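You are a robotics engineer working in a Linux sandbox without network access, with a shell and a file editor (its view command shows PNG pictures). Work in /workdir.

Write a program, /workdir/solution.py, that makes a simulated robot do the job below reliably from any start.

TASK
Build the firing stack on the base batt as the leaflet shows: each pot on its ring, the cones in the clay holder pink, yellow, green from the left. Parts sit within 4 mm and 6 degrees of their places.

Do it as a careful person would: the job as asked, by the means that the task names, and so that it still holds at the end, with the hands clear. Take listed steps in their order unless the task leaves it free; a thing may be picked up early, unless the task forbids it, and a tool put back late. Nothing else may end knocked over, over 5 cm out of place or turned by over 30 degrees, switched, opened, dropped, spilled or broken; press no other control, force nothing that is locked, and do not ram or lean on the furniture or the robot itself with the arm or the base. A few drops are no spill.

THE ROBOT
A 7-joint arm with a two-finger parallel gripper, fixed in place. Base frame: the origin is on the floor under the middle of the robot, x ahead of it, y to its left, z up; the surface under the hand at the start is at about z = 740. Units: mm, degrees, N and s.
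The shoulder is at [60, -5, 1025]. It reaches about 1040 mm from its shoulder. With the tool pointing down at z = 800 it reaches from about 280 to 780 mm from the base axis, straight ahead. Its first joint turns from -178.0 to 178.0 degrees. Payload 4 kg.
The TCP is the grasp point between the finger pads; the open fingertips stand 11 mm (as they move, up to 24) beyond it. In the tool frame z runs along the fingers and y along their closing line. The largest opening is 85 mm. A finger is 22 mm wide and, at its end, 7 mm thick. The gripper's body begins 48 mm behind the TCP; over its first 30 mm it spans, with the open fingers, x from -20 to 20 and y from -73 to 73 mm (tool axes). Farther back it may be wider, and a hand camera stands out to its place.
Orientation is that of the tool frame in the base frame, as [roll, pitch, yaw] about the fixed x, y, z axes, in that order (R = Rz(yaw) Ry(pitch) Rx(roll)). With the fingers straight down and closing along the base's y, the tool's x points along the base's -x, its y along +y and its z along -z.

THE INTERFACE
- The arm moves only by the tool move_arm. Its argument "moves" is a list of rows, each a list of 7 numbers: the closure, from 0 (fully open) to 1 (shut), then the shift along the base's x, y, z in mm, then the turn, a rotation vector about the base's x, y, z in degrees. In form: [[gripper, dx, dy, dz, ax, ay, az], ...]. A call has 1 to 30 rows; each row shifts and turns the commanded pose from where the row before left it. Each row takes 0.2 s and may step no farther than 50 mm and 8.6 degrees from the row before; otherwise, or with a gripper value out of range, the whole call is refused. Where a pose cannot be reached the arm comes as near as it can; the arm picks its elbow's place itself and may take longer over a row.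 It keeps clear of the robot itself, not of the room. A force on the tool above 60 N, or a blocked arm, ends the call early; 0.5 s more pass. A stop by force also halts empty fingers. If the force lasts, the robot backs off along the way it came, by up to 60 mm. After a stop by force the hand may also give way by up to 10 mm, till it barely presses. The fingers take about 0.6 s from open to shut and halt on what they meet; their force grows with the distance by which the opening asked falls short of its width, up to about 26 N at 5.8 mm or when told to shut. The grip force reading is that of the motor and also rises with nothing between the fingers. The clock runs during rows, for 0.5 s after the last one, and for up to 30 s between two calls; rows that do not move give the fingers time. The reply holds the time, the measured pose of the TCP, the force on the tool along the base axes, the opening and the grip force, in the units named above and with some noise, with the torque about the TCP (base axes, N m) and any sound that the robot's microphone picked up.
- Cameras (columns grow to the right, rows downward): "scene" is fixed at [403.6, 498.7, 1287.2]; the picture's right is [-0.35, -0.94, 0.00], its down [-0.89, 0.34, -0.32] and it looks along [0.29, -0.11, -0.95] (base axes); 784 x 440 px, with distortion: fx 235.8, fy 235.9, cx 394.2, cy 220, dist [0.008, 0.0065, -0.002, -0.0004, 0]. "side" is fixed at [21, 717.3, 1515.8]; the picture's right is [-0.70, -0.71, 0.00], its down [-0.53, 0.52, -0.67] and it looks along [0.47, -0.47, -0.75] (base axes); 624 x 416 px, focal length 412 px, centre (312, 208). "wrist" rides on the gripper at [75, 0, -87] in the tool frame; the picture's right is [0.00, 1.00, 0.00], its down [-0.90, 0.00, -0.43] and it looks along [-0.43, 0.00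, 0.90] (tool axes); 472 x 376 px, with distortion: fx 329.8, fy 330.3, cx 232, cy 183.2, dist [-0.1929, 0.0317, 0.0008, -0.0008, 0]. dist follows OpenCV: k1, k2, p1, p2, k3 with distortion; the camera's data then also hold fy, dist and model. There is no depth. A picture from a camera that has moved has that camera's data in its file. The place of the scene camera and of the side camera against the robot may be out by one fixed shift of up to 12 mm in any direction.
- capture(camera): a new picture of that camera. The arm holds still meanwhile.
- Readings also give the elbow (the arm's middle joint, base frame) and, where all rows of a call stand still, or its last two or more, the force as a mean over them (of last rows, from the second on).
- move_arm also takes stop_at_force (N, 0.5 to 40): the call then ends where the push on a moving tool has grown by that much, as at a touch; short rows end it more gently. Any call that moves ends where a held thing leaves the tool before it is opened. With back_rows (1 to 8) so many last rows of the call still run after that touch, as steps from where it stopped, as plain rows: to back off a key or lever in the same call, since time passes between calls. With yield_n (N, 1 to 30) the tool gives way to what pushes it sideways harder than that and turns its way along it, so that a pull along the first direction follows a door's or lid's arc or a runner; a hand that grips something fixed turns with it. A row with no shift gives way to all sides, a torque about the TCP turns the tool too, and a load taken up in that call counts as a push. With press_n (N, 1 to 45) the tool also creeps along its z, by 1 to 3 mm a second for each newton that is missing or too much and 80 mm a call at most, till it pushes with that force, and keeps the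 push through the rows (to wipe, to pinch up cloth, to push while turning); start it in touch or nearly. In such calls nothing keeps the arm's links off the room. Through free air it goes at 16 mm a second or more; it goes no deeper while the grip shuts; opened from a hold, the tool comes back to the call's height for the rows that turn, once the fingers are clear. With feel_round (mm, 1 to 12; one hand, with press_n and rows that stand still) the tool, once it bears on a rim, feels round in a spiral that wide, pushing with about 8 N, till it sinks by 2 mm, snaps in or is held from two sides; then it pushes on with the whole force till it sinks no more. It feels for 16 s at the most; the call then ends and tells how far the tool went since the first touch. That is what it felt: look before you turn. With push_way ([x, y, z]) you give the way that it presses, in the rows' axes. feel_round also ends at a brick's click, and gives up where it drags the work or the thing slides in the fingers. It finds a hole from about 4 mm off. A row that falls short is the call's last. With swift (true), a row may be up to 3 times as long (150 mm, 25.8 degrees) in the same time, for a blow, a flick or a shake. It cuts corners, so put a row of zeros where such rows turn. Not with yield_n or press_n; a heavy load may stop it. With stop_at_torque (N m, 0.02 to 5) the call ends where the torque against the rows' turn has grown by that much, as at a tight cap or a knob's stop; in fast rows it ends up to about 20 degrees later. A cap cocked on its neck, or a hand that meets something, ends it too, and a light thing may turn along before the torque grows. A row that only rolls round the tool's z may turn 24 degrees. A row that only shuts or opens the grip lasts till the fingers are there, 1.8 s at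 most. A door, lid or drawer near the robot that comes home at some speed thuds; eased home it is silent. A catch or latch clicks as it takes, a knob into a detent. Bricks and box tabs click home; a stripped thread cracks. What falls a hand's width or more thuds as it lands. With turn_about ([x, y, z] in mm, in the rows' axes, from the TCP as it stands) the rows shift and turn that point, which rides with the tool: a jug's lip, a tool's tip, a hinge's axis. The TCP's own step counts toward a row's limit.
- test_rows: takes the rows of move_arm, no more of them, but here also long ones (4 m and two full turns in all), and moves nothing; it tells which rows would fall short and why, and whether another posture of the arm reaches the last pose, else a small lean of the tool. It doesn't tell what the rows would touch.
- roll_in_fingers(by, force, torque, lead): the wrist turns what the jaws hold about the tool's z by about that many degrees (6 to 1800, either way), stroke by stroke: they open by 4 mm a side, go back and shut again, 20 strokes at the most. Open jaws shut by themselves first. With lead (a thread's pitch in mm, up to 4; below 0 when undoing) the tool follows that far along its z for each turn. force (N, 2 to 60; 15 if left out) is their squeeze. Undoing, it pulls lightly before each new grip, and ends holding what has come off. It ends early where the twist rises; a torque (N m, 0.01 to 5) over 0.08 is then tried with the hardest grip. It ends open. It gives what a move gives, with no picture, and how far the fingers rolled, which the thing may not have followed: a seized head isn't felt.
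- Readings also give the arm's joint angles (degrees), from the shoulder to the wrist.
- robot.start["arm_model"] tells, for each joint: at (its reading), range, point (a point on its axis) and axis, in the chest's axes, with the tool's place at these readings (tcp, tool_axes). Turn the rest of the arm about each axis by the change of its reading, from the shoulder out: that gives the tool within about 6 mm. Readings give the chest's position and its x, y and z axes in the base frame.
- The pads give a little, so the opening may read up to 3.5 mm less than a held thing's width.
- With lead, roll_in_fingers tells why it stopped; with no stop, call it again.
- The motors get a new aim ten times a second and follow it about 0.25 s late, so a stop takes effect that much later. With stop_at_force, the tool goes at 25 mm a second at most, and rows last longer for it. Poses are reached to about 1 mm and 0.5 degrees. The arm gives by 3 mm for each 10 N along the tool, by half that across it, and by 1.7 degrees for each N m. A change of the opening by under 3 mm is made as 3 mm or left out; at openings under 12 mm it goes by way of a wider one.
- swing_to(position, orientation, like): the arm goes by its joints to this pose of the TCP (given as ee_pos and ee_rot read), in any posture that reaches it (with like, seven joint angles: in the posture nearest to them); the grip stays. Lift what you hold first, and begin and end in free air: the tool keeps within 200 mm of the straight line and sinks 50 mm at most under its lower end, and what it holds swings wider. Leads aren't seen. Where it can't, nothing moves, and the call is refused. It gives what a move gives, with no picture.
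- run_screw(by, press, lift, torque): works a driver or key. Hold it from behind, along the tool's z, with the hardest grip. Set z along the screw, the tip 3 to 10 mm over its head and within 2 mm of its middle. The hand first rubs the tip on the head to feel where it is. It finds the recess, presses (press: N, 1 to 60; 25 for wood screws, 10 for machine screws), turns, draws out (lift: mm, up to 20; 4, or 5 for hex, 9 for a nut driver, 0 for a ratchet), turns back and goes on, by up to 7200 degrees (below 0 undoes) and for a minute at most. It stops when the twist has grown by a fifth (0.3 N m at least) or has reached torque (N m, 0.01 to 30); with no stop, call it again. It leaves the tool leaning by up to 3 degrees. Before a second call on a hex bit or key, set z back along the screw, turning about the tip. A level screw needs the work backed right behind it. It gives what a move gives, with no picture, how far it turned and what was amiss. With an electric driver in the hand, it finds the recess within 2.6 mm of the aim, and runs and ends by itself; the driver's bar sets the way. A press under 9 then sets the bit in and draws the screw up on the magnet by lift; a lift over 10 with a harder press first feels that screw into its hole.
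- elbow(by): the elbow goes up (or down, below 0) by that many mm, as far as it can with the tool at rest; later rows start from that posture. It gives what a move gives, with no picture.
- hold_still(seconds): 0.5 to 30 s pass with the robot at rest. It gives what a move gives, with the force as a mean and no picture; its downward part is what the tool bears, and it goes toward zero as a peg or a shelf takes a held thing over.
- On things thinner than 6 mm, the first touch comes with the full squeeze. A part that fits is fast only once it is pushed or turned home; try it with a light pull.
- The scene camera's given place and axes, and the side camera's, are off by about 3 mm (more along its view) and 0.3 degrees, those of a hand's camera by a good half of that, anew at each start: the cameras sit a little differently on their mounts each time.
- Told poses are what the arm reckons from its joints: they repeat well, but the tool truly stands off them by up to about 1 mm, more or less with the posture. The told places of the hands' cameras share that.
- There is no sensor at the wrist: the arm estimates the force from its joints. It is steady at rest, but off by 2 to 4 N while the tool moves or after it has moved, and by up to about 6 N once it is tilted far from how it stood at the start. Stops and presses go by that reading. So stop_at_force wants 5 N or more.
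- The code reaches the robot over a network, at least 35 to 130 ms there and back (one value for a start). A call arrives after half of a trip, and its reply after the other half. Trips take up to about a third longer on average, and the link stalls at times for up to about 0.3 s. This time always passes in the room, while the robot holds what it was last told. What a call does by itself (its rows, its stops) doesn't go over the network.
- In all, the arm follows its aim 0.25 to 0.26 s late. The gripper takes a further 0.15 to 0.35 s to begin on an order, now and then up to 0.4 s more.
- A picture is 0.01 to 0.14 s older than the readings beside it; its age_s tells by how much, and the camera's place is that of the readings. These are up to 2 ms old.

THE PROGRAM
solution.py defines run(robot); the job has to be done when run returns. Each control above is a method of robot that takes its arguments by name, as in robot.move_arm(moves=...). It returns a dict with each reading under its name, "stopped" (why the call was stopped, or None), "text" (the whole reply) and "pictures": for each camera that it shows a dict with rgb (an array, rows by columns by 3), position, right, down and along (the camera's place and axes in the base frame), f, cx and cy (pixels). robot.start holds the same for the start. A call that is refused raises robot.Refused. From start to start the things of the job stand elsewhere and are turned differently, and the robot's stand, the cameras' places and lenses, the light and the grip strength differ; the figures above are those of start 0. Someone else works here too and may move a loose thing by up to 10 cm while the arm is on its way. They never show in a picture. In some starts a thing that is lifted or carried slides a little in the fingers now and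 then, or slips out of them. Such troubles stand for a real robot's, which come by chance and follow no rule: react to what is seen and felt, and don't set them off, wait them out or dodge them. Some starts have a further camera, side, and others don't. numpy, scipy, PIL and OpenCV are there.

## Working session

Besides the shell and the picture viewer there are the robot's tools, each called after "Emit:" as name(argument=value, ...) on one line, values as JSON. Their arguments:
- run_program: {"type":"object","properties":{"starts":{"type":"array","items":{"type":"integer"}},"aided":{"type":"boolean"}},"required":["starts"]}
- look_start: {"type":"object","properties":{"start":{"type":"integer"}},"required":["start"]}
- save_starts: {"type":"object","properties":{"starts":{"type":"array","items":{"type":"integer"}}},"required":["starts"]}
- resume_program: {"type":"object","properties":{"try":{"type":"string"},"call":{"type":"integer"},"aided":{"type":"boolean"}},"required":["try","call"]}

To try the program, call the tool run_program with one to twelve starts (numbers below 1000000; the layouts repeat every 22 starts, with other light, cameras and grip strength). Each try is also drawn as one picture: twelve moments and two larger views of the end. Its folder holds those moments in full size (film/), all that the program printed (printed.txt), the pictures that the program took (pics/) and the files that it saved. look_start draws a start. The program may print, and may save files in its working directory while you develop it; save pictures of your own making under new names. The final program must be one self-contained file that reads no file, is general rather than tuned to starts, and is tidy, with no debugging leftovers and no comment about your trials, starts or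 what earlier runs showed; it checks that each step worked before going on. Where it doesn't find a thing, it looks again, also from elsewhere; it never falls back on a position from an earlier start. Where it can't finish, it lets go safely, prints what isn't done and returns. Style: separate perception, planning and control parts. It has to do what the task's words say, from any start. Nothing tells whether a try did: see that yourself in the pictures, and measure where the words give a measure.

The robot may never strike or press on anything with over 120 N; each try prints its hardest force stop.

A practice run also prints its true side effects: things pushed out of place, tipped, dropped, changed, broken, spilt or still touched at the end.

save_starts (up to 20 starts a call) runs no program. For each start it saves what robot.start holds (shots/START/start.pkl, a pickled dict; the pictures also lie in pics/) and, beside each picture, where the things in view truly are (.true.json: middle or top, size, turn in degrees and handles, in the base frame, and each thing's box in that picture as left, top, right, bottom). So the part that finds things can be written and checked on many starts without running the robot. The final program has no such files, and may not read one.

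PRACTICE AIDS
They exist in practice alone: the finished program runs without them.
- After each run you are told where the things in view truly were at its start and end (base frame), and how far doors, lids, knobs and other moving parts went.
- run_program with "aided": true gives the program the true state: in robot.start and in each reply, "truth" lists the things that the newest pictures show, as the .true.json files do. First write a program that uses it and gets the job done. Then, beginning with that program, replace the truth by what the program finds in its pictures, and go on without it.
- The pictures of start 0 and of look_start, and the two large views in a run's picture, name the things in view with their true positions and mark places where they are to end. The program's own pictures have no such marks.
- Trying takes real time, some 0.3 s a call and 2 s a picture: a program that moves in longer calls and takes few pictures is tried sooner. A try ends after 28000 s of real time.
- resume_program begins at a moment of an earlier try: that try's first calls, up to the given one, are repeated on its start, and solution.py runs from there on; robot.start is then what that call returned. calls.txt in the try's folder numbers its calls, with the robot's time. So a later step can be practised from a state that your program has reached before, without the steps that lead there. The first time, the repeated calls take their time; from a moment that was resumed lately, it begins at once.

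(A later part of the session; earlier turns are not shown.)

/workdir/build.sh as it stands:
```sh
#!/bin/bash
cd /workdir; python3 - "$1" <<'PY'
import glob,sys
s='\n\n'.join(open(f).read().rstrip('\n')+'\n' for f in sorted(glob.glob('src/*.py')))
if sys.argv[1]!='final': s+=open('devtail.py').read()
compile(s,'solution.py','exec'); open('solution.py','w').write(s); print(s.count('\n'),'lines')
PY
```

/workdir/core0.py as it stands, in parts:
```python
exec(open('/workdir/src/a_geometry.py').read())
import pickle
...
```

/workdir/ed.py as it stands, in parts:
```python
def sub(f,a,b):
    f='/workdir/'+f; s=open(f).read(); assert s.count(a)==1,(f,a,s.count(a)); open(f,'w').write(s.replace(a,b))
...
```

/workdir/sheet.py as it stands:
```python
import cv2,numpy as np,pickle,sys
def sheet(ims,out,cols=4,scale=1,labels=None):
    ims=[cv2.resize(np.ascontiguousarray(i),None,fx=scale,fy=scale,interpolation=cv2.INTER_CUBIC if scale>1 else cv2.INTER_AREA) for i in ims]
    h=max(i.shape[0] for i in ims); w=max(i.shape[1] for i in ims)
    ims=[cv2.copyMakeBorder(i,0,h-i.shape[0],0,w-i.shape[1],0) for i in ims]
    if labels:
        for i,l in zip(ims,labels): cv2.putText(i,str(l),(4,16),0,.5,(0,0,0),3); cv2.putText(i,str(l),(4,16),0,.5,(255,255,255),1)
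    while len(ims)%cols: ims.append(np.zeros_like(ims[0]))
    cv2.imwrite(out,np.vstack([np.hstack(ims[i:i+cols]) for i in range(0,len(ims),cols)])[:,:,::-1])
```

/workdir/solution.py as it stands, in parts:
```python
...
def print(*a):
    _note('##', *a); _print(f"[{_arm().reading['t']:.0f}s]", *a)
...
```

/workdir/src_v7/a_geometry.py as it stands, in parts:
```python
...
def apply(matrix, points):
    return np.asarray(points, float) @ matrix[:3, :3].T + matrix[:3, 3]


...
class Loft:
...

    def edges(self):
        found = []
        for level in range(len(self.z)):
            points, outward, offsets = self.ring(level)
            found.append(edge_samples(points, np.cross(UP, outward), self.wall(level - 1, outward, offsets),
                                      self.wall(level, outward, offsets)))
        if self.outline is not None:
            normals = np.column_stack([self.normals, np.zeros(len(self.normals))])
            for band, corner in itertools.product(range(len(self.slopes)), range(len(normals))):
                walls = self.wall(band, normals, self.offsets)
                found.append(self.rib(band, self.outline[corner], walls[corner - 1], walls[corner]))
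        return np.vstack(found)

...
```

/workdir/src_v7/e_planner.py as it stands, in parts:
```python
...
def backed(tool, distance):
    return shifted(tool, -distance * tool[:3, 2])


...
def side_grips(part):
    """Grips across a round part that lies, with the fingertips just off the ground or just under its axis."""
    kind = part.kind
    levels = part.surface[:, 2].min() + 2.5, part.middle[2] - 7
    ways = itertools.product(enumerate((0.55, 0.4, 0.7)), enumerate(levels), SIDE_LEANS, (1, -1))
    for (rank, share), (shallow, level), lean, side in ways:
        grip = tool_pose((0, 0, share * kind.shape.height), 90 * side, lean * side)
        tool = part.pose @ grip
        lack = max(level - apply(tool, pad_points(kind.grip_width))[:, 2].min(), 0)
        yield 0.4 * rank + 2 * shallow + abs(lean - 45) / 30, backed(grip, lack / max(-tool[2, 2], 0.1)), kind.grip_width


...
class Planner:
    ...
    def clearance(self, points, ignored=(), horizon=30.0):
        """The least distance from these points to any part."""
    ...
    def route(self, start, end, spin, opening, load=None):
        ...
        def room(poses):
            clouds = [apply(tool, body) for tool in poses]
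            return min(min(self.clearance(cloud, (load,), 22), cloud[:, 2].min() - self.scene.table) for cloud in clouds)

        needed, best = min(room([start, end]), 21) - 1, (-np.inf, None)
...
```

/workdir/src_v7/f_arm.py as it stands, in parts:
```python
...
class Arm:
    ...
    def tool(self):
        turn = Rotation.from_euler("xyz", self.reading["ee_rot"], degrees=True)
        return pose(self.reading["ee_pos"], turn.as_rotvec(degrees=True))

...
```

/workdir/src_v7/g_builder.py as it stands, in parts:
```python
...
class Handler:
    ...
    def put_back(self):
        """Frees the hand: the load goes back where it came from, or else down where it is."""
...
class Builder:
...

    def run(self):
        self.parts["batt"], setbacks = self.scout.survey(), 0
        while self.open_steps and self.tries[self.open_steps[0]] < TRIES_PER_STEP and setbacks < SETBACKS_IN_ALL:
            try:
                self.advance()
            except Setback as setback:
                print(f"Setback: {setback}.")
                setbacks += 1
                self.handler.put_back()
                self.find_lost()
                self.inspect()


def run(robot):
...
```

```bash
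cd /workdir; for r in 039_start8813 039_start8806 038_start4415 039_start8801 039_start55002; do echo == $r; grep -E "build (holder|.*prop|.*shelf)|INSP.*(top shelf|short)" runs/$r/notes.txt | cut -c1-120; done
```

```text
== 039_start8813
  90.2 v22  build holder (-0.3 0.8 0.3)(0.4 -0.3 0.1) 
 263.6 v73    track build tall prop ok s0.80 d (-0.1 0.2 0.2) (0.1 -0.0 -0.0)
 263.6 v73  build left tall prop (0.7 -0.3 1.1)(0.0 0.1 -0.0) 
 286.8 v80    track build tall prop ok s0.77 d (0.3 0.0 0.4) (-0.0 -0.2 -0.0)
 286.8 v80  build right tall prop (-0.1 0.3 1.9)(0.0 -0.1 0.0) 
 387.7 v102   track build tall prop ok s0.78 d (-0.1 -0.2 0.2) (-0.2 -0.2 0.0)
 387.7 v102 build back tall prop (0.3 -0.1 1.7)(-0.1 -0.1 -0.0) 
 420.7 v111   track build shelf ok s0.80 d (0.6 -0.2 0.4) (0.0 -0.1 -0.1)
 420.7 v111 build lower shelf (0.0 -0.5 0.8)(-0.2 -0.0 0.0) 
 525.2 v141   track build short prop ok s0.81 d (0.4 -0.3 1.1) (-0.0 0.0 -0.0)
 525.2 v141 build left short prop (0.5 -0.0 0.8)(-0.2 -0.1 -0.0) 
 550.2 v148   track build short prop ok s0.74 d (0.1 -0.2 0.7) (-0.0 0.2 -0.0)
 550.2 v148 build right short prop (-0.2 0.3 0.8)(-0.0 0.0 0.0) 
 576.5 v155   track build short prop ok s0.77 d (0.1 0.2 0.5) (0.2 0.0 -0.0)
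 576.5 v155 build back short prop (0.1 0.8 0.4)(0.1 0.0 -0.0) 
 585.0 v157   INSP True back short prop (-0.1 -0.2 0.6)(-0.1 0.1 0.0)
 585.0 v157   INSP True right short prop (-0.1 -0.3 0.5)(-0.1 0.1 0.0)
 585.0 v157   INSP True left short prop (-0.1 -1.2 0.8)(-0.1 0.0 0.0)
 610.7 v164   track build shelf ok s0.79 d (-0.2 0.2 0.2) (-0.2 0.2 -0.1)
 610.7 v164 build top shelf (-0.5 1.2 0.7)(-0.3 -0.1 -0.3) 
 619.7 v166   INSP True top shelf (-0.4 1.4 0.7)(-0.3 -0.0 -0.6)
== 039_start8806
  85.6 v22  build holder (0.4 0.5 -0.0)(0.2 -0.4 -0.1) 
 248.9 v73    track build tall prop ok s0.69 d (0.3 0.1 0.2) (-0.1 0.1 -0.0)
 248.9 v73  build left tall prop (0.8 0.4 0.7)(-0.0 -0.2 -0.0) 
 272.4 v80    track build tall prop ok s0.76 d (0.0 -0.0 0.1) (-0.3 -0.0 -0.0)
 272.4 v80  build right tall prop (-0.2 0.2 0.8)(0.0 -0.1 0.0) 
 298.2 v87    track build tall prop ok s0.68 d (0.5 0.0 0.2) (-0.3 -0.1 -0.0)
 298.2 v87  build back tall prop (0.7 -0.3 0.4)(0.1 -0.2 0.0) 
 330.8 v96    track build shelf ok s0.78 d (0.2 -0.4 0.5) (-0.2 -0.1 0.0)
 330.8 v96  build lower shelf (-0.3 -1.4 1.2)(-0.2 -0.0 0.1) 
 435.2 v126   track build short prop ok s0.59 d (-0.4 0.6 0.1) (0.1 -0.0 0.0)
 435.2 v126 build left short prop (0.3 1.6 0.9)(0.2 -0.2 0.0) 
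 459.6 v133   track build short prop ok s0.76 d (-0.9 1.6 0.0) (0.2 0.0 0.0)
 459.6 v133 build right short prop (0.2 2.0 0.3)(0.0 -0.2 0.0) 
 483.8 v140   track build short prop ok s0.65 d (-0.2 0.9 0.7) (0.0 -0.1 -0.0)
 483.8 v140 build back short prop (-0.8 1.8 0.5)(0.0 0.1 -0.0) 
 492.7 v142   INSP True back short prop (-0.2 0.4 0.9)(-0.0 -0.0 -0.0)
 492.7 v142   INSP True right short prop (-0.1 0.5 0.6)(-0.0 0.1 0.0)
 492.7 v142   INSP True left short prop (0.8 -0.4 1.0)(0.0 -0.0 0.0)
 518.1 v149   track build shelf ok s0.79 d (0.0 0.0 0.4) (0.2 -0.1 0.0)
 518.1 v149 build top shelf (0.2 0.1 1.1)(-0.2 0.0 -0.1) 
 527.3 v151   INSP True top shelf (0.5 1.3 1.1)(-0.3 -0.1 -0.7)
== 038_start4415
  89.0 v24  build holder (0.6 0.0 1.4)(-0.0 0.9 0.1) 
1876.4 v389   track build tall prop ok s0.59 d (0.3 -0.3 0.4) (-0.0 -0.3 0.0)
1876.4 v389 build left tall prop (0.2 -0.5 0.9)(-0.2 -0.1 -0.0) 
1899.8 v396   track build tall prop ok s0.84 d (0.3 -0.0 -0.3) (0.1 -0.1 0.0)
1899.8 v396 build right tall prop (0.3 -0.5 0.8)(-0.1 -0.2 -0.0) 
1924.6 v404   track build tall prop ok s0.73 d (0.5 0.1 0.7) (0.1 -0.3 0.0)
1924.6 v404 build back tall prop (0.8 -0.4 0.3)(0.0 -0.3 0.0) 
1957.5 v413   track build shelf ok s0.79 d (0.7 -0.1 0.5) (0.1 -0.1 0.0)
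1957.5 v413 build lower shelf (0.2 0.2 1.4)(-0.1 0.1 0.1) 
2060.3 v443   track build short prop ok s0.77 d (0.4 -0.2 0.5) (-0.2 -0.1 -0.0)
2060.3 v443 build left short prop (-0.3 0.4 0.4)(-0.2 -0.2 -0.0) 
2086.0 v450   track build short prop ok s0.72 d (-0.1 -0.4 0.2) (0.1 0.0 0.0)
2086.0 v450 build right short prop (-0.4 -0.5 0.5)(0.1 -0.0 0.0) 
2116.9 v458   track build short prop ok s0.74 d (0.3 0.8 1.1) (0.4 -0.2 0.0)
2116.9 v458 build back short prop (0.1 0.4 0.7)(-0.2 -0.1 -0.0) 
2125.1 v460   INSP True back short prop (0.6 0.2 1.2)(-0.1 -0.2 -0.0)
2125.1 v460   INSP True right short prop (-1.0 -0.4 0.5)(0.0 -0.0 0.0)
2125.1 v460   INSP True left short prop (0.2 -0.8 0.9)(-0.0 -0.2 -0.0)
2149.6 v467   track build shelf ok s0.79 d (0.3 0.2 0.4) (0.2 0.1 -0.1)
2149.6 v467 build top shelf (-1.6 1.3 1.5)(-0.0 0.1 0.0) 
2158.4 v469   INSP True top shelf (-2.3 1.6 1.5)(-0.2 -0.0 -0.3)
== 039_start8801
  79.3 v20  build holder (0.3 0.5 0.2)(0.3 -0.4 0.2) 
 254.1 v72    track build tall prop ok s0.71 d (0.0 -0.4 0.8) (-0.3 -0.0 -0.0)
 254.1 v72  build left tall prop (-0.3 -0.0 1.5)(-0.1 -0.0 -0.0) 
 277.2 v79    track build tall prop ok s0.81 d (0.0 -0.4 0.6) (-0.5 0.1 -0.0)
 277.2 v79  build right tall prop (-0.1 0.2 0.7)(-0.1 -0.1 -0.0) 
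 300.8 v86    track build tall prop ok s0.72 d (-0.1 -0.1 -0.1) (-0.0 -0.1 0.0)
 300.8 v86  build back tall prop (0.4 -0.0 1.1)(-0.2 -0.1 -0.0) 
 334.3 v95    track build shelf ok s0.79 d (-0.1 -0.6 0.6) (-0.1 -0.0 0.1)
 334.3 v95  build lower shelf (-0.0 0.1 1.3)(-0.1 -0.1 0.1) 
 478.3 v134   track build short prop ok s0.68 d (0.2 -0.2 0.7) (0.2 -0.2 0.0)
 478.3 v134 build left short prop (-0.1 0.2 0.2)(-0.2 -0.0 -0.0) 
 502.7 v141   track build short prop ok s0.77 d (-0.0 -0.3 0.4) (0.1 0.0 -0.0)
 502.7 v141 build right short prop (0.0 0.0 0.8)(-0.1 0.0 0.0) 
 529.5 v148   track build short prop ok s0.62 d (-0.6 -0.6 0.8) (0.1 0.3 -0.0)
 529.5 v148 build back short prop (-0.0 -0.1 0.6)(0.0 0.1 -0.0) 
 537.8 v150   INSP True back short prop (-0.3 -0.5 1.1)(-0.0 0.0 0.0)
 537.8 v150   INSP True right short prop (0.1 0.1 1.0)(-0.0 0.2 0.0)
 537.8 v150   INSP True left short prop (-0.4 -0.3 0.8)(-0.1 0.0 0.0)
 563.8 v157   track build shelf ok s0.76 d (0.3 -0.3 0.6) (0.1 -0.2 -0.0)
 563.8 v157 build top shelf (-0.6 1.1 1.1)(-0.0 0.1 -0.5) 
 573.1 v159   INSP True top shelf (-0.4 1.3 1.2)(-0.2 0.0 -0.7)
== 039_start55002
  82.0 v20  build holder (-0.2 0.2 0.7)(-0.6 0.6 0.0) 
 259.0 v72    track build tall prop ok s0.53 d (0.2 -0.4 0.8) (-0.0 -0.3 0.0)
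 259.0 v72  build left tall prop (-0.3 -1.0 0.7)(-0.1 -0.1 -0.0) 
 283.0 v80    track build tall prop ok s0.73 d (0.8 -0.3 1.2) (-0.1 -0.4 -0.0)
 283.0 v80  build right tall prop (0.6 -0.4 0.9)(0.1 -0.3 0.0) 
 305.5 v87    track build tall prop ok s0.71 d (0.3 0.1 0.4) (0.1 -0.5 0.0)
 305.5 v87  build back tall prop (0.3 -0.3 0.6)(-0.0 -0.4 -0.0) 
 337.7 v96    track build shelf ok s0.82 d (0.2 -0.0 0.3) (-0.1 -0.2 -0.0)
 337.7 v96  build lower shelf (-0.1 0.6 1.0)(-0.0 0.1 0.1) 
 442.5 v126   track build short prop ok s0.68 d (0.6 0.1 0.6) (0.4 -0.1 0.0)
 442.5 v126 build left short prop (0.1 -0.1 1.1)(0.0 -0.3 0.0) 
 465.4 v133   track build short prop ok s0.76 d (0.4 -0.6 0.5) (-0.3 -0.2 -0.0)
 465.4 v133 build right short prop (0.6 -0.2 0.7)(0.1 -0.1 0.0) 
 489.2 v140   track build short prop ok s0.62 d (0.2 -0.0 0.8) (0.0 0.0 0.0)
 489.2 v140 build back short prop (0.2 -0.6 0.3)(-0.1 -0.4 -0.0) 
 498.3 v142   INSP True back short prop (0.3 -0.9 1.1)(-0.2 0.3 0.0)
 498.3 v142   INSP True right short prop (0.5 0.6 0.8)(-0.1 0.1 0.0)
 498.3 v142   INSP True left short prop (0.3 -0.7 1.1)(0.2 -0.5 0.0)
 523.9 v149   track build shelf ok s0.78 d (0.6 -0.3 0.7) (0.2 -0.1 -0.5)
 523.9 v149 build top shelf (-0.9 1.7 0.9)(-0.0 0.2 -0.1) 
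 532.9 v151   INSP True top shelf (-1.3 2.1 1.0)(-0.2 0.1 -0.8)
```

```bash
cd /workdir; tail -42 runs/039_start8813/notes.txt | cut -c1-200; cat lab.py
```

```text
 569.8 v153   stack ok s0.52 d (0.2 0.2 0.1) (0.0 -0.0 0.0)
 573.1 v153   move STOP stopped in row 12: the force on the tool changed left (0.4 -0.4 -11.5) F (-2.2 0.1 0.9) w 26.8 
 573.1 v154   held short prop s0.66 d (0.0 0.1 -0.1) (-0.1 0.0 -0.0) w 26.8
 573.1 v154   stack ok s0.49 d (-0.1 -0.3 -0.1) (-0.0 0.0 -0.0)
 573.1 v154 seat True 
 576.5 v155   stack ok s0.65 d (0.0 0.1 0.1) (0.0 -0.0 -0.0)
 576.5 v155   track build short prop ok s0.77 d (0.1 0.2 0.5) (0.2 0.0 -0.0)
 576.5 v155 build back short prop (0.1 0.8 0.4)(0.1 0.0 -0.0) 
 585.0 v157   stack ok s0.65 d (0.0 0.4 -0.5) (0.0 0.0 0.1)
 585.0 v157   track inspect short prop ok s0.80 d (-0.0 -0.2 0.1) (-0.2 0.0 -0.0)
 585.0 v157   INSP True back short prop (-0.1 -0.2 0.6)(-0.1 0.1 0.0)
 585.0 v157   track inspect short prop ok s0.90 d (-0.0 -0.0 -0.1) (-0.1 0.0 -0.0)
 585.0 v157   INSP True right short prop (-0.1 -0.3 0.5)(-0.1 0.1 0.0)
 585.0 v157   track inspect short prop ok s0.84 d (-0.1 -0.0 -0.0) (-0.1 0.1 -0.0)
 585.0 v157   INSP True left short prop (-0.1 -1.2 0.8)(-0.1 0.0 0.0)
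 585.0 v157   track inspect bowl ok s0.89 d (0.1 0.2 0.0) (0.3 -0.2 0.0)
 585.0 v157   INSP True bowl (0.2 -1.2 0.7)(-0.3 -0.2 -0.0)
 585.0 v157   track inspect cup ok s0.86 d (-0.1 -0.1 0.0) (-0.2 0.1 -0.0)
 585.0 v157   INSP True cup (0.3 -0.9 0.6)(-0.4 -0.0 -0.0)
 585.0 v157   track inspect dish ok s0.45 d (0.1 0.0 0.2) (-0.2 -0.2 -0.0)
 585.0 v157   INSP True dish (1.4 0.3 1.2)(-0.0 -0.2 -0.0)
 585.0 v157 inspect open 1 
 589.9 v158   track approach shelf ok s0.86 d (-0.5 0.1 -0.1) (0.0 0.1 0.0)
 593.9 v159   track take shelf ok s0.77 d (-0.3 0.2 -0.1) (0.0 0.1 -0.0)
 595.3 v160   track take shelf ok s0.75 d (-0.1 0.0 0.0) (0.2 0.1 -0.0)
 597.2 v160 take shelf w 19.9 cost 0.1 lean 0 polar (-4 661 808 141) q (-3 61 4 50 -4 69 -37) 
 601.2 v161   held shelf s0.67 d (0.0 0.0 -0.1) (0.1 -0.1 -0.0) w 19.9
 601.2 v161   stack ok s0.81 d (-0.0 0.1 0.6) (-0.0 0.0 -0.1)
 603.1 v162   held shelf s0.68 d (0.0 0.0 -0.0) (-0.0 -0.0 -0.0) w 19.9
 603.1 v162   stack ok s0.53 d (0.2 0.0 0.0) (0.0 0.0 -0.4)
 607.4 v162   move STOP stopped in row 17: the force on the tool changed left (-0.1 0.5 -12.4) F (0.3 0.4 -2.2) w 19.9 
 607.4 v163   held shelf s0.70 d (-0.0 -0.0 -0.0) (0.0 -0.0 -0.0) w 19.9
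 607.4 v163   stack ok s0.64 d (-0.2 -0.2 0.0) (-0.0 -0.0 0.2)
 607.4 v163 seat True 
 610.7 v164   stack ok s0.43 d (-1.1 0.4 -0.1) (0.0 0.0 0.2)
 610.7 v164   track build shelf ok s0.79 d (-0.2 0.2 0.2) (-0.2 0.2 -0.1)
 610.7 v164 build top shelf (-0.5 1.2 0.7)(-0.3 -0.1 -0.3) 
 619.7 v166   stack ok s0.62 d (0.5 -0.1 -0.1) (0.0 -0.0 0.0)
 619.7 v166   track inspect shelf ok s0.77 d (0.0 0.0 0.0) (0.0 0.0 -0.0)
 619.7 v166   INSP True top shelf (-0.4 1.4 0.7)(-0.3 -0.0 -0.6)
 619.7 v166 inspect open 0 
 619.7 v166 ## The stack is built.
import glob,pickle,time,sys
from sheet import sheet
for f in sorted(glob.glob('/workdir/src/*.py')): exec(compile(open(f).read(),f,'exec'))
np.set_printoptions(suppress=True,precision=2,linewidth=200)
SURVEYS={int(d.split('start')[1]):d for d in glob.glob('/workdir/runs/007_*')+glob.glob('/workdir/runs/009_*')}
def eepose(r): return pose(r['ee_pos'],Rotation.from_euler('xyz',r['ee_rot'],degrees=True).as_rotvec(degrees=True))
def load(s,mount=None):
    D=pickle.load(open(SURVEYS[s]+'/log.pkl','rb')); mount=mount or Eye(CAMERA_MOUNT)
    V=[(t,View(p,eepose(r),r['width'],mount)) for t,p,r in D['log']]
    S=Scene(); S.eye=mount; S.learn_table([v for t,v in V[:2]])
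    return [v for t,v in V if t[0]=='survey'],[v for t,v in V if t[0]=='batt'],D['truth'],D['start']
def u8(v): return np.clip(v.rgb,0,255).astype(np.uint8)
from scipy.spatial import cKDTree
def kinds(): return {k.name:k for k in LOOSE_THINGS+[BATT,STAND]}
def runlog(d):
    L=pickle.load(open(f'/workdir/runs/{d}/log.pkl','rb')); return L
def getview(L,i):
    e=L['views'][i]; v=View(e['picture'],e['tool'],e['opening'],Eye(*e['eye'])); v.index=i; return v
def parts_of(lst): K=kinds(); return [Part(K[n],p) for n,p in lst]
def overlay(v,parts,others=(),scale=3,crop=None,margin=15,dots=True):
    trs=[Trace(v,p,[o for o in others if o is not p]) for p in parts]; trs=[t.match(2) for t in trs if len(t)>0]
    if crop is None and trs:
        px=np.vstack([t.pixels for t in trs]); lo=np.maximum(px.min(0)-margin,0).astype(int); hi=np.minimum(px.max(0)+margin,PICTURE_SIZE).astype(int)
    elif crop is None or crop=='all': lo,hi=np.zeros(2,int),np.array(PICTURE_SIZE)
    else: lo,hi=np.array(crop[:2]),np.array(crop[2:])
    im=cv2.resize(u8(v)[lo[1]:hi[1],lo[0]:hi[0]],None,fx=scale,fy=scale,interpolation=cv2.INTER_CUBIC)
    for t in trs if dots else []:
        for p,w,q in zip(t.pixels,t.weights,t.targets):
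            c=((p-lo+.5)*scale-.5)*16; cv2.circle(im,(int(c[0]),int(c[1])),int(max(12,scale*7)),(0,255,0) if w>.3 and np.linalg.norm(p-q)<.8 else (255,0,255),-1,cv2.LINE_AA,4)
    return im
def shapefit(make,items,P,reaches=(4,3,2,2,1.5),pose_sig=None):
    """make(dict)->Shape; items: list of (view,group,pose,others); each group gets x,y(,z) offsets"""
    groups=sorted({g for v,g,T,o in items}); P=dict(P)
    for g in groups:
        for a,s in zip('xyz',pose_sig or (3,3,.4)): P[f'_{a}{g}']=(0,s)
    names=list(P); x0=np.array([P[k][0] for k in names],float); sig=np.array([P[k][1] for k in names],float); x=x0.copy()
    def place(x):
        d=dict(zip(names,x)); sh=make(d); return sh,[shifted(T,[d['_'+a+str(g)] for a in 'xyz']) for v,g,T,o in items]
    key=lambda S:np.c_[S[:,:3],S[:,3:6]*5,S[:,6:12]*2]
    def alls(sh,eye): return np.vstack([sh.fixed]+[l.limbs(eye) for l in sh.solids])
    for reach in reaches:
        sh,Ts=place(x); K=Kind('x',sh,(0,0),(0,0)); trs=[]
        for (v,g,T0,o),T in zip(items,Ts):
            t=Trace(v,Part(K,T),o)
            if len(t)<8: trs.append(None); continue
            t.match(reach); A=alls(sh,apply(inverse(T),v.camera[:3,3])); t.S=A[cKDTree(A[:,:3]).query(t.points)[1]]; trs.append(t)
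        def res(x):
            sh,Ts=place(x); out=[]
            for t,T in zip(trs,Ts):
                if t is None: continue
                A=alls(sh,apply(inverse(T),t.view.camera[:3,3])); j=cKDTree(key(A)).query(key(t.S))[1]; p=A[j,:3]; p=p+A[j,3:6]*((t.S[:,:3]-p)*A[j,3:6]).sum(1)[:,None]
                out.append(((t.view.project(apply(T,p))-t.targets)*t.normals).sum(1))
            return np.concatenate(out)
        r0=res(x); J=np.stack([(res(x+np.eye(len(x))[i]*.03)-r0)/.03 for i in range(len(x))],1); w0=np.concatenate([t.weights for t in trs if t]); d=np.zeros(len(x))
        for it in range(6):
            r=r0+J@d; c=reach*(1 if it==0 else .4); w=w0/(1+(r/c)**2)**2; A=J.T@(J*w[:,None])+np.diag(1/sig**2); d=-np.linalg.solve(A,J.T@(w*r0)+(x-x0)/sig**2)
        x=x+d
    r=r0+J@d; sd=np.sqrt(np.diag(np.linalg.inv(A)))
    print('rms',round(np.sqrt((w*r*r).sum()/w.sum()),3),'sup',round(np.mean(w0*np.exp(-r*r)),2),' '.join(f'{k}={a:.2f}({b:.2f})' for k,a,b in zip(names,x,sd) if k[0]!='_' or k[1]=='z'))
    return place(x)
```

```bash
cd /workdir; ./build.sh final; awk 'length>120{print FILENAME": "FNR": "length}' src/*.py; python3 -m pyflakes solution.py 2>&1 | head; python3 -m pycodestyle --max-line-length=120 solution.py 2>&1 | head; python3 - <<'E'
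import ast,re,collections
s=open('solution.py').read(); t=ast.parse(s)
names=collections.Counter(re.findall(r'[A-Za-z_][A-Za-z_0-9]*',s))
for n in ast.walk(t):
    if isinstance(n,(ast.FunctionDef,ast.ClassDef)) and names[n.name]<2: print('unused',n.name)
    if isinstance(n,ast.Name) and isinstance(n.ctx,ast.Store) and names[n.id]<2: print('unused var',n.id,n.lineno)
    if isinstance(n,ast.Attribute) and isinstance(n.ctx,ast.Store) and names[n.attr]<2: print('unused attr',n.attr)
    if isinstance(n,ast.FunctionDef):
        src=ast.get_source_segment(s,n); c=collections.Counter(re.findall(r'[A-Za-z_][A-Za-z_0-9]*',src))
        for a in n.args.args:
            if c[a.arg]<2 and a.arg!='self': print('unused arg',n.name,a.arg)
        for m in ast.walk(n):
            if isinstance(m,ast.Name) and isinstance(m.ctx,ast.Store) and c[m.id]<2 and m.id!='_': print('unused local',n.name,m.id)
        if not ast.get_docstring(n) and n.end_lineno-n.lineno>7: print('no doc',n.name,n.end_lineno-n.lineno)
E
grep -n -i -E "trial|start[s ]|earlier|debug|truth|todo" solution.py | cut -c1-150
```

```text
1981 lines
src/e_planner.py: 50: 121
src/e_planner.py: 244: 121
python3.13: No module named pyflakes
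python3.13: No module named pycodestyle
no doc edges 11
no doc __init__ 9
no doc __init__ 13
no doc __init__ 15
unused __len__
no doc run 10
265:    return (start + end) / 2 + grid[np.abs(grid).max(1) == 1] @ half_axes
414:    """One part of the leaflet and its place in the frame of an earlier part."""
670:        trial = Part(part.kind, turned(part.pose, part.middle, np.cross(*axes) * turn))
671:        traces = traces_of(trial, views, [other for other in others if other is not part])
673:            poses = np.repeat(trial.pose[None], len(shifts), 0)
899:            trial = Part(SHELF, turned(shelf.pose, shelf.middle, lean * heading(azimuth + swerve + 90)))
900:            trial.pose = shifted(trial.pose, shift + (self.table - trial.surface[:, 2].min()) * UP)
901:            slide_search(trial, views, self.parts, 14, (-8, 0, 8))
902:            yield refine([trial], views, self.parts, ASKEW, wide_reaches(SHELF_SHAPE)), trial
967:        starts = [part.pose]
969:            starts.append(turned(part.pose, weight, 180 * UP))
971:            starts += [upright(*weight[:2], part.surface[:, 2].min()) @ part.kind.resting(tilt) for tilt in (0, 180)]
974:        for lean, start in itertools.product(LEANINGS, starts):
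977:            trial = Part(part.kind, turned(start, weight, lean))
978:            slide_search(trial, views, others, 14, turns if part.kind.period or part.fallen or lean.any() else (0,))
979:            fits = [] if lean.any() else [(refine([trial], views, others, RESTING), trial.pose)]
980:            support = refine([trial], views, others, ASKEW, wide_reaches(part.kind.shape))
981:            fits += [(support - (0.15 if lean.any() else 0.1), trial.pose)] if self.has_room(trial, part) else []
996:            for part, earlier in zip(group, before):
997:                part.pose = earlier
1078:        """Poses from start to end round the shoulder; `spin` tells how far the wrist is wound."""
1226:            spin = self.arm.polar(start @ grip)[3]
1362:    """Poses along a path, one for each row, that start and end gently."""
1378:    """Turns poses into rows, and keeps track of the commanded pose that rows start from."""
```

```bash
cd /workdir; cat ed.py; python3 - <<'E'
from ed import *
import re
sub('src/e_planner.py','''        yield 0.4 * rank + 2 * shallow + abs(lean - 45) / 30, backed(grip, lack / max(-tool[2, 2], 0.1)), kind.grip_width
''','''        style = 0.4 * rank + 2 * shallow + abs(lean - 45) / 30
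        yield style, backed(grip, lack / max(-tool[2, 2], 0.1)), kind.grip_width
''')
sub('src/e_planner.py','''            clouds = [apply(tool, body) for tool in poses]
            return min(min(self.clearance(cloud, (load,), 22), cloud[:, 2].min() - self.scene.table) for cloud in clouds)
''','''            clouds, table = [apply(tool, body) for tool in poses], self.scene.table
            return min(min(self.clearance(cloud, (load,), 22), cloud[:, 2].min() - table) for cloud in clouds)
''')
for f in ('src/c_xfit.py','src/c_yfind.py'):
    s=open(f).read(); open(f,'w').write(re.sub(r'\btrial\b','probe',s))
sub('src/a_geometry.py','''    def edges(self):
''','''    def edges(self):
        """Samples along each level's rim and along the corners that run between the levels."""
''')
sub('src/g_builder.py','''    def run(self):
        self.parts''','''    def run(self):
        """Advances till the stack is whole. After a setback it frees the hand and takes stock."""
        self.parts''')
sub('src/g_builder.py','''    except Setback as setback:
        print(setback)
    missing''','''    except (Setback, robot.Refused) as reason:
        print(f"Giving up: {reason}.")
        builder.handler.put_back()
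    missing''')
E
./build.sh; awk 'length>120{print FILENAME": "FNR": "length}' src/*.py; tail -12 src/g_builder.py; python3 -c "
for n in range(99000,99012): print(n, n%22, end='; ')"
```

```text
def sub(f,a,b):
    f='/workdir/'+f; s=open(f).read(); assert s.count(a)==1,(f,a,s.count(a)); open(f,'w').write(s.replace(a,b))
def between(f,a,b,new):
    f='/workdir/'+f; s=open(f).read(); assert s.count(a)==1,(f,a,s.count(a)); i=s.index(a); j=s.index(b,i+1) if b else len(s); open(f,'w').write(s[:i]+new+s[j:])
2078 lines
                self.inspect()


def run(robot):
    builder = Builder(robot)
    try:
        builder.run()
    except (Setback, robot.Refused) as reason:
        print(f"Giving up: {reason}.")
        builder.handler.put_back()
    missing = ", ".join(step.name for step in builder.open_steps)
    print(f"Not done: {missing}." if missing else "The stack is built.")
99000 0; 99001 1; 99002 2; 99003 3; 99004 4; 99005 5; 99006 6; 99007 7; 99008 8; 99009 9; 99010 10; 99011 11; 
```

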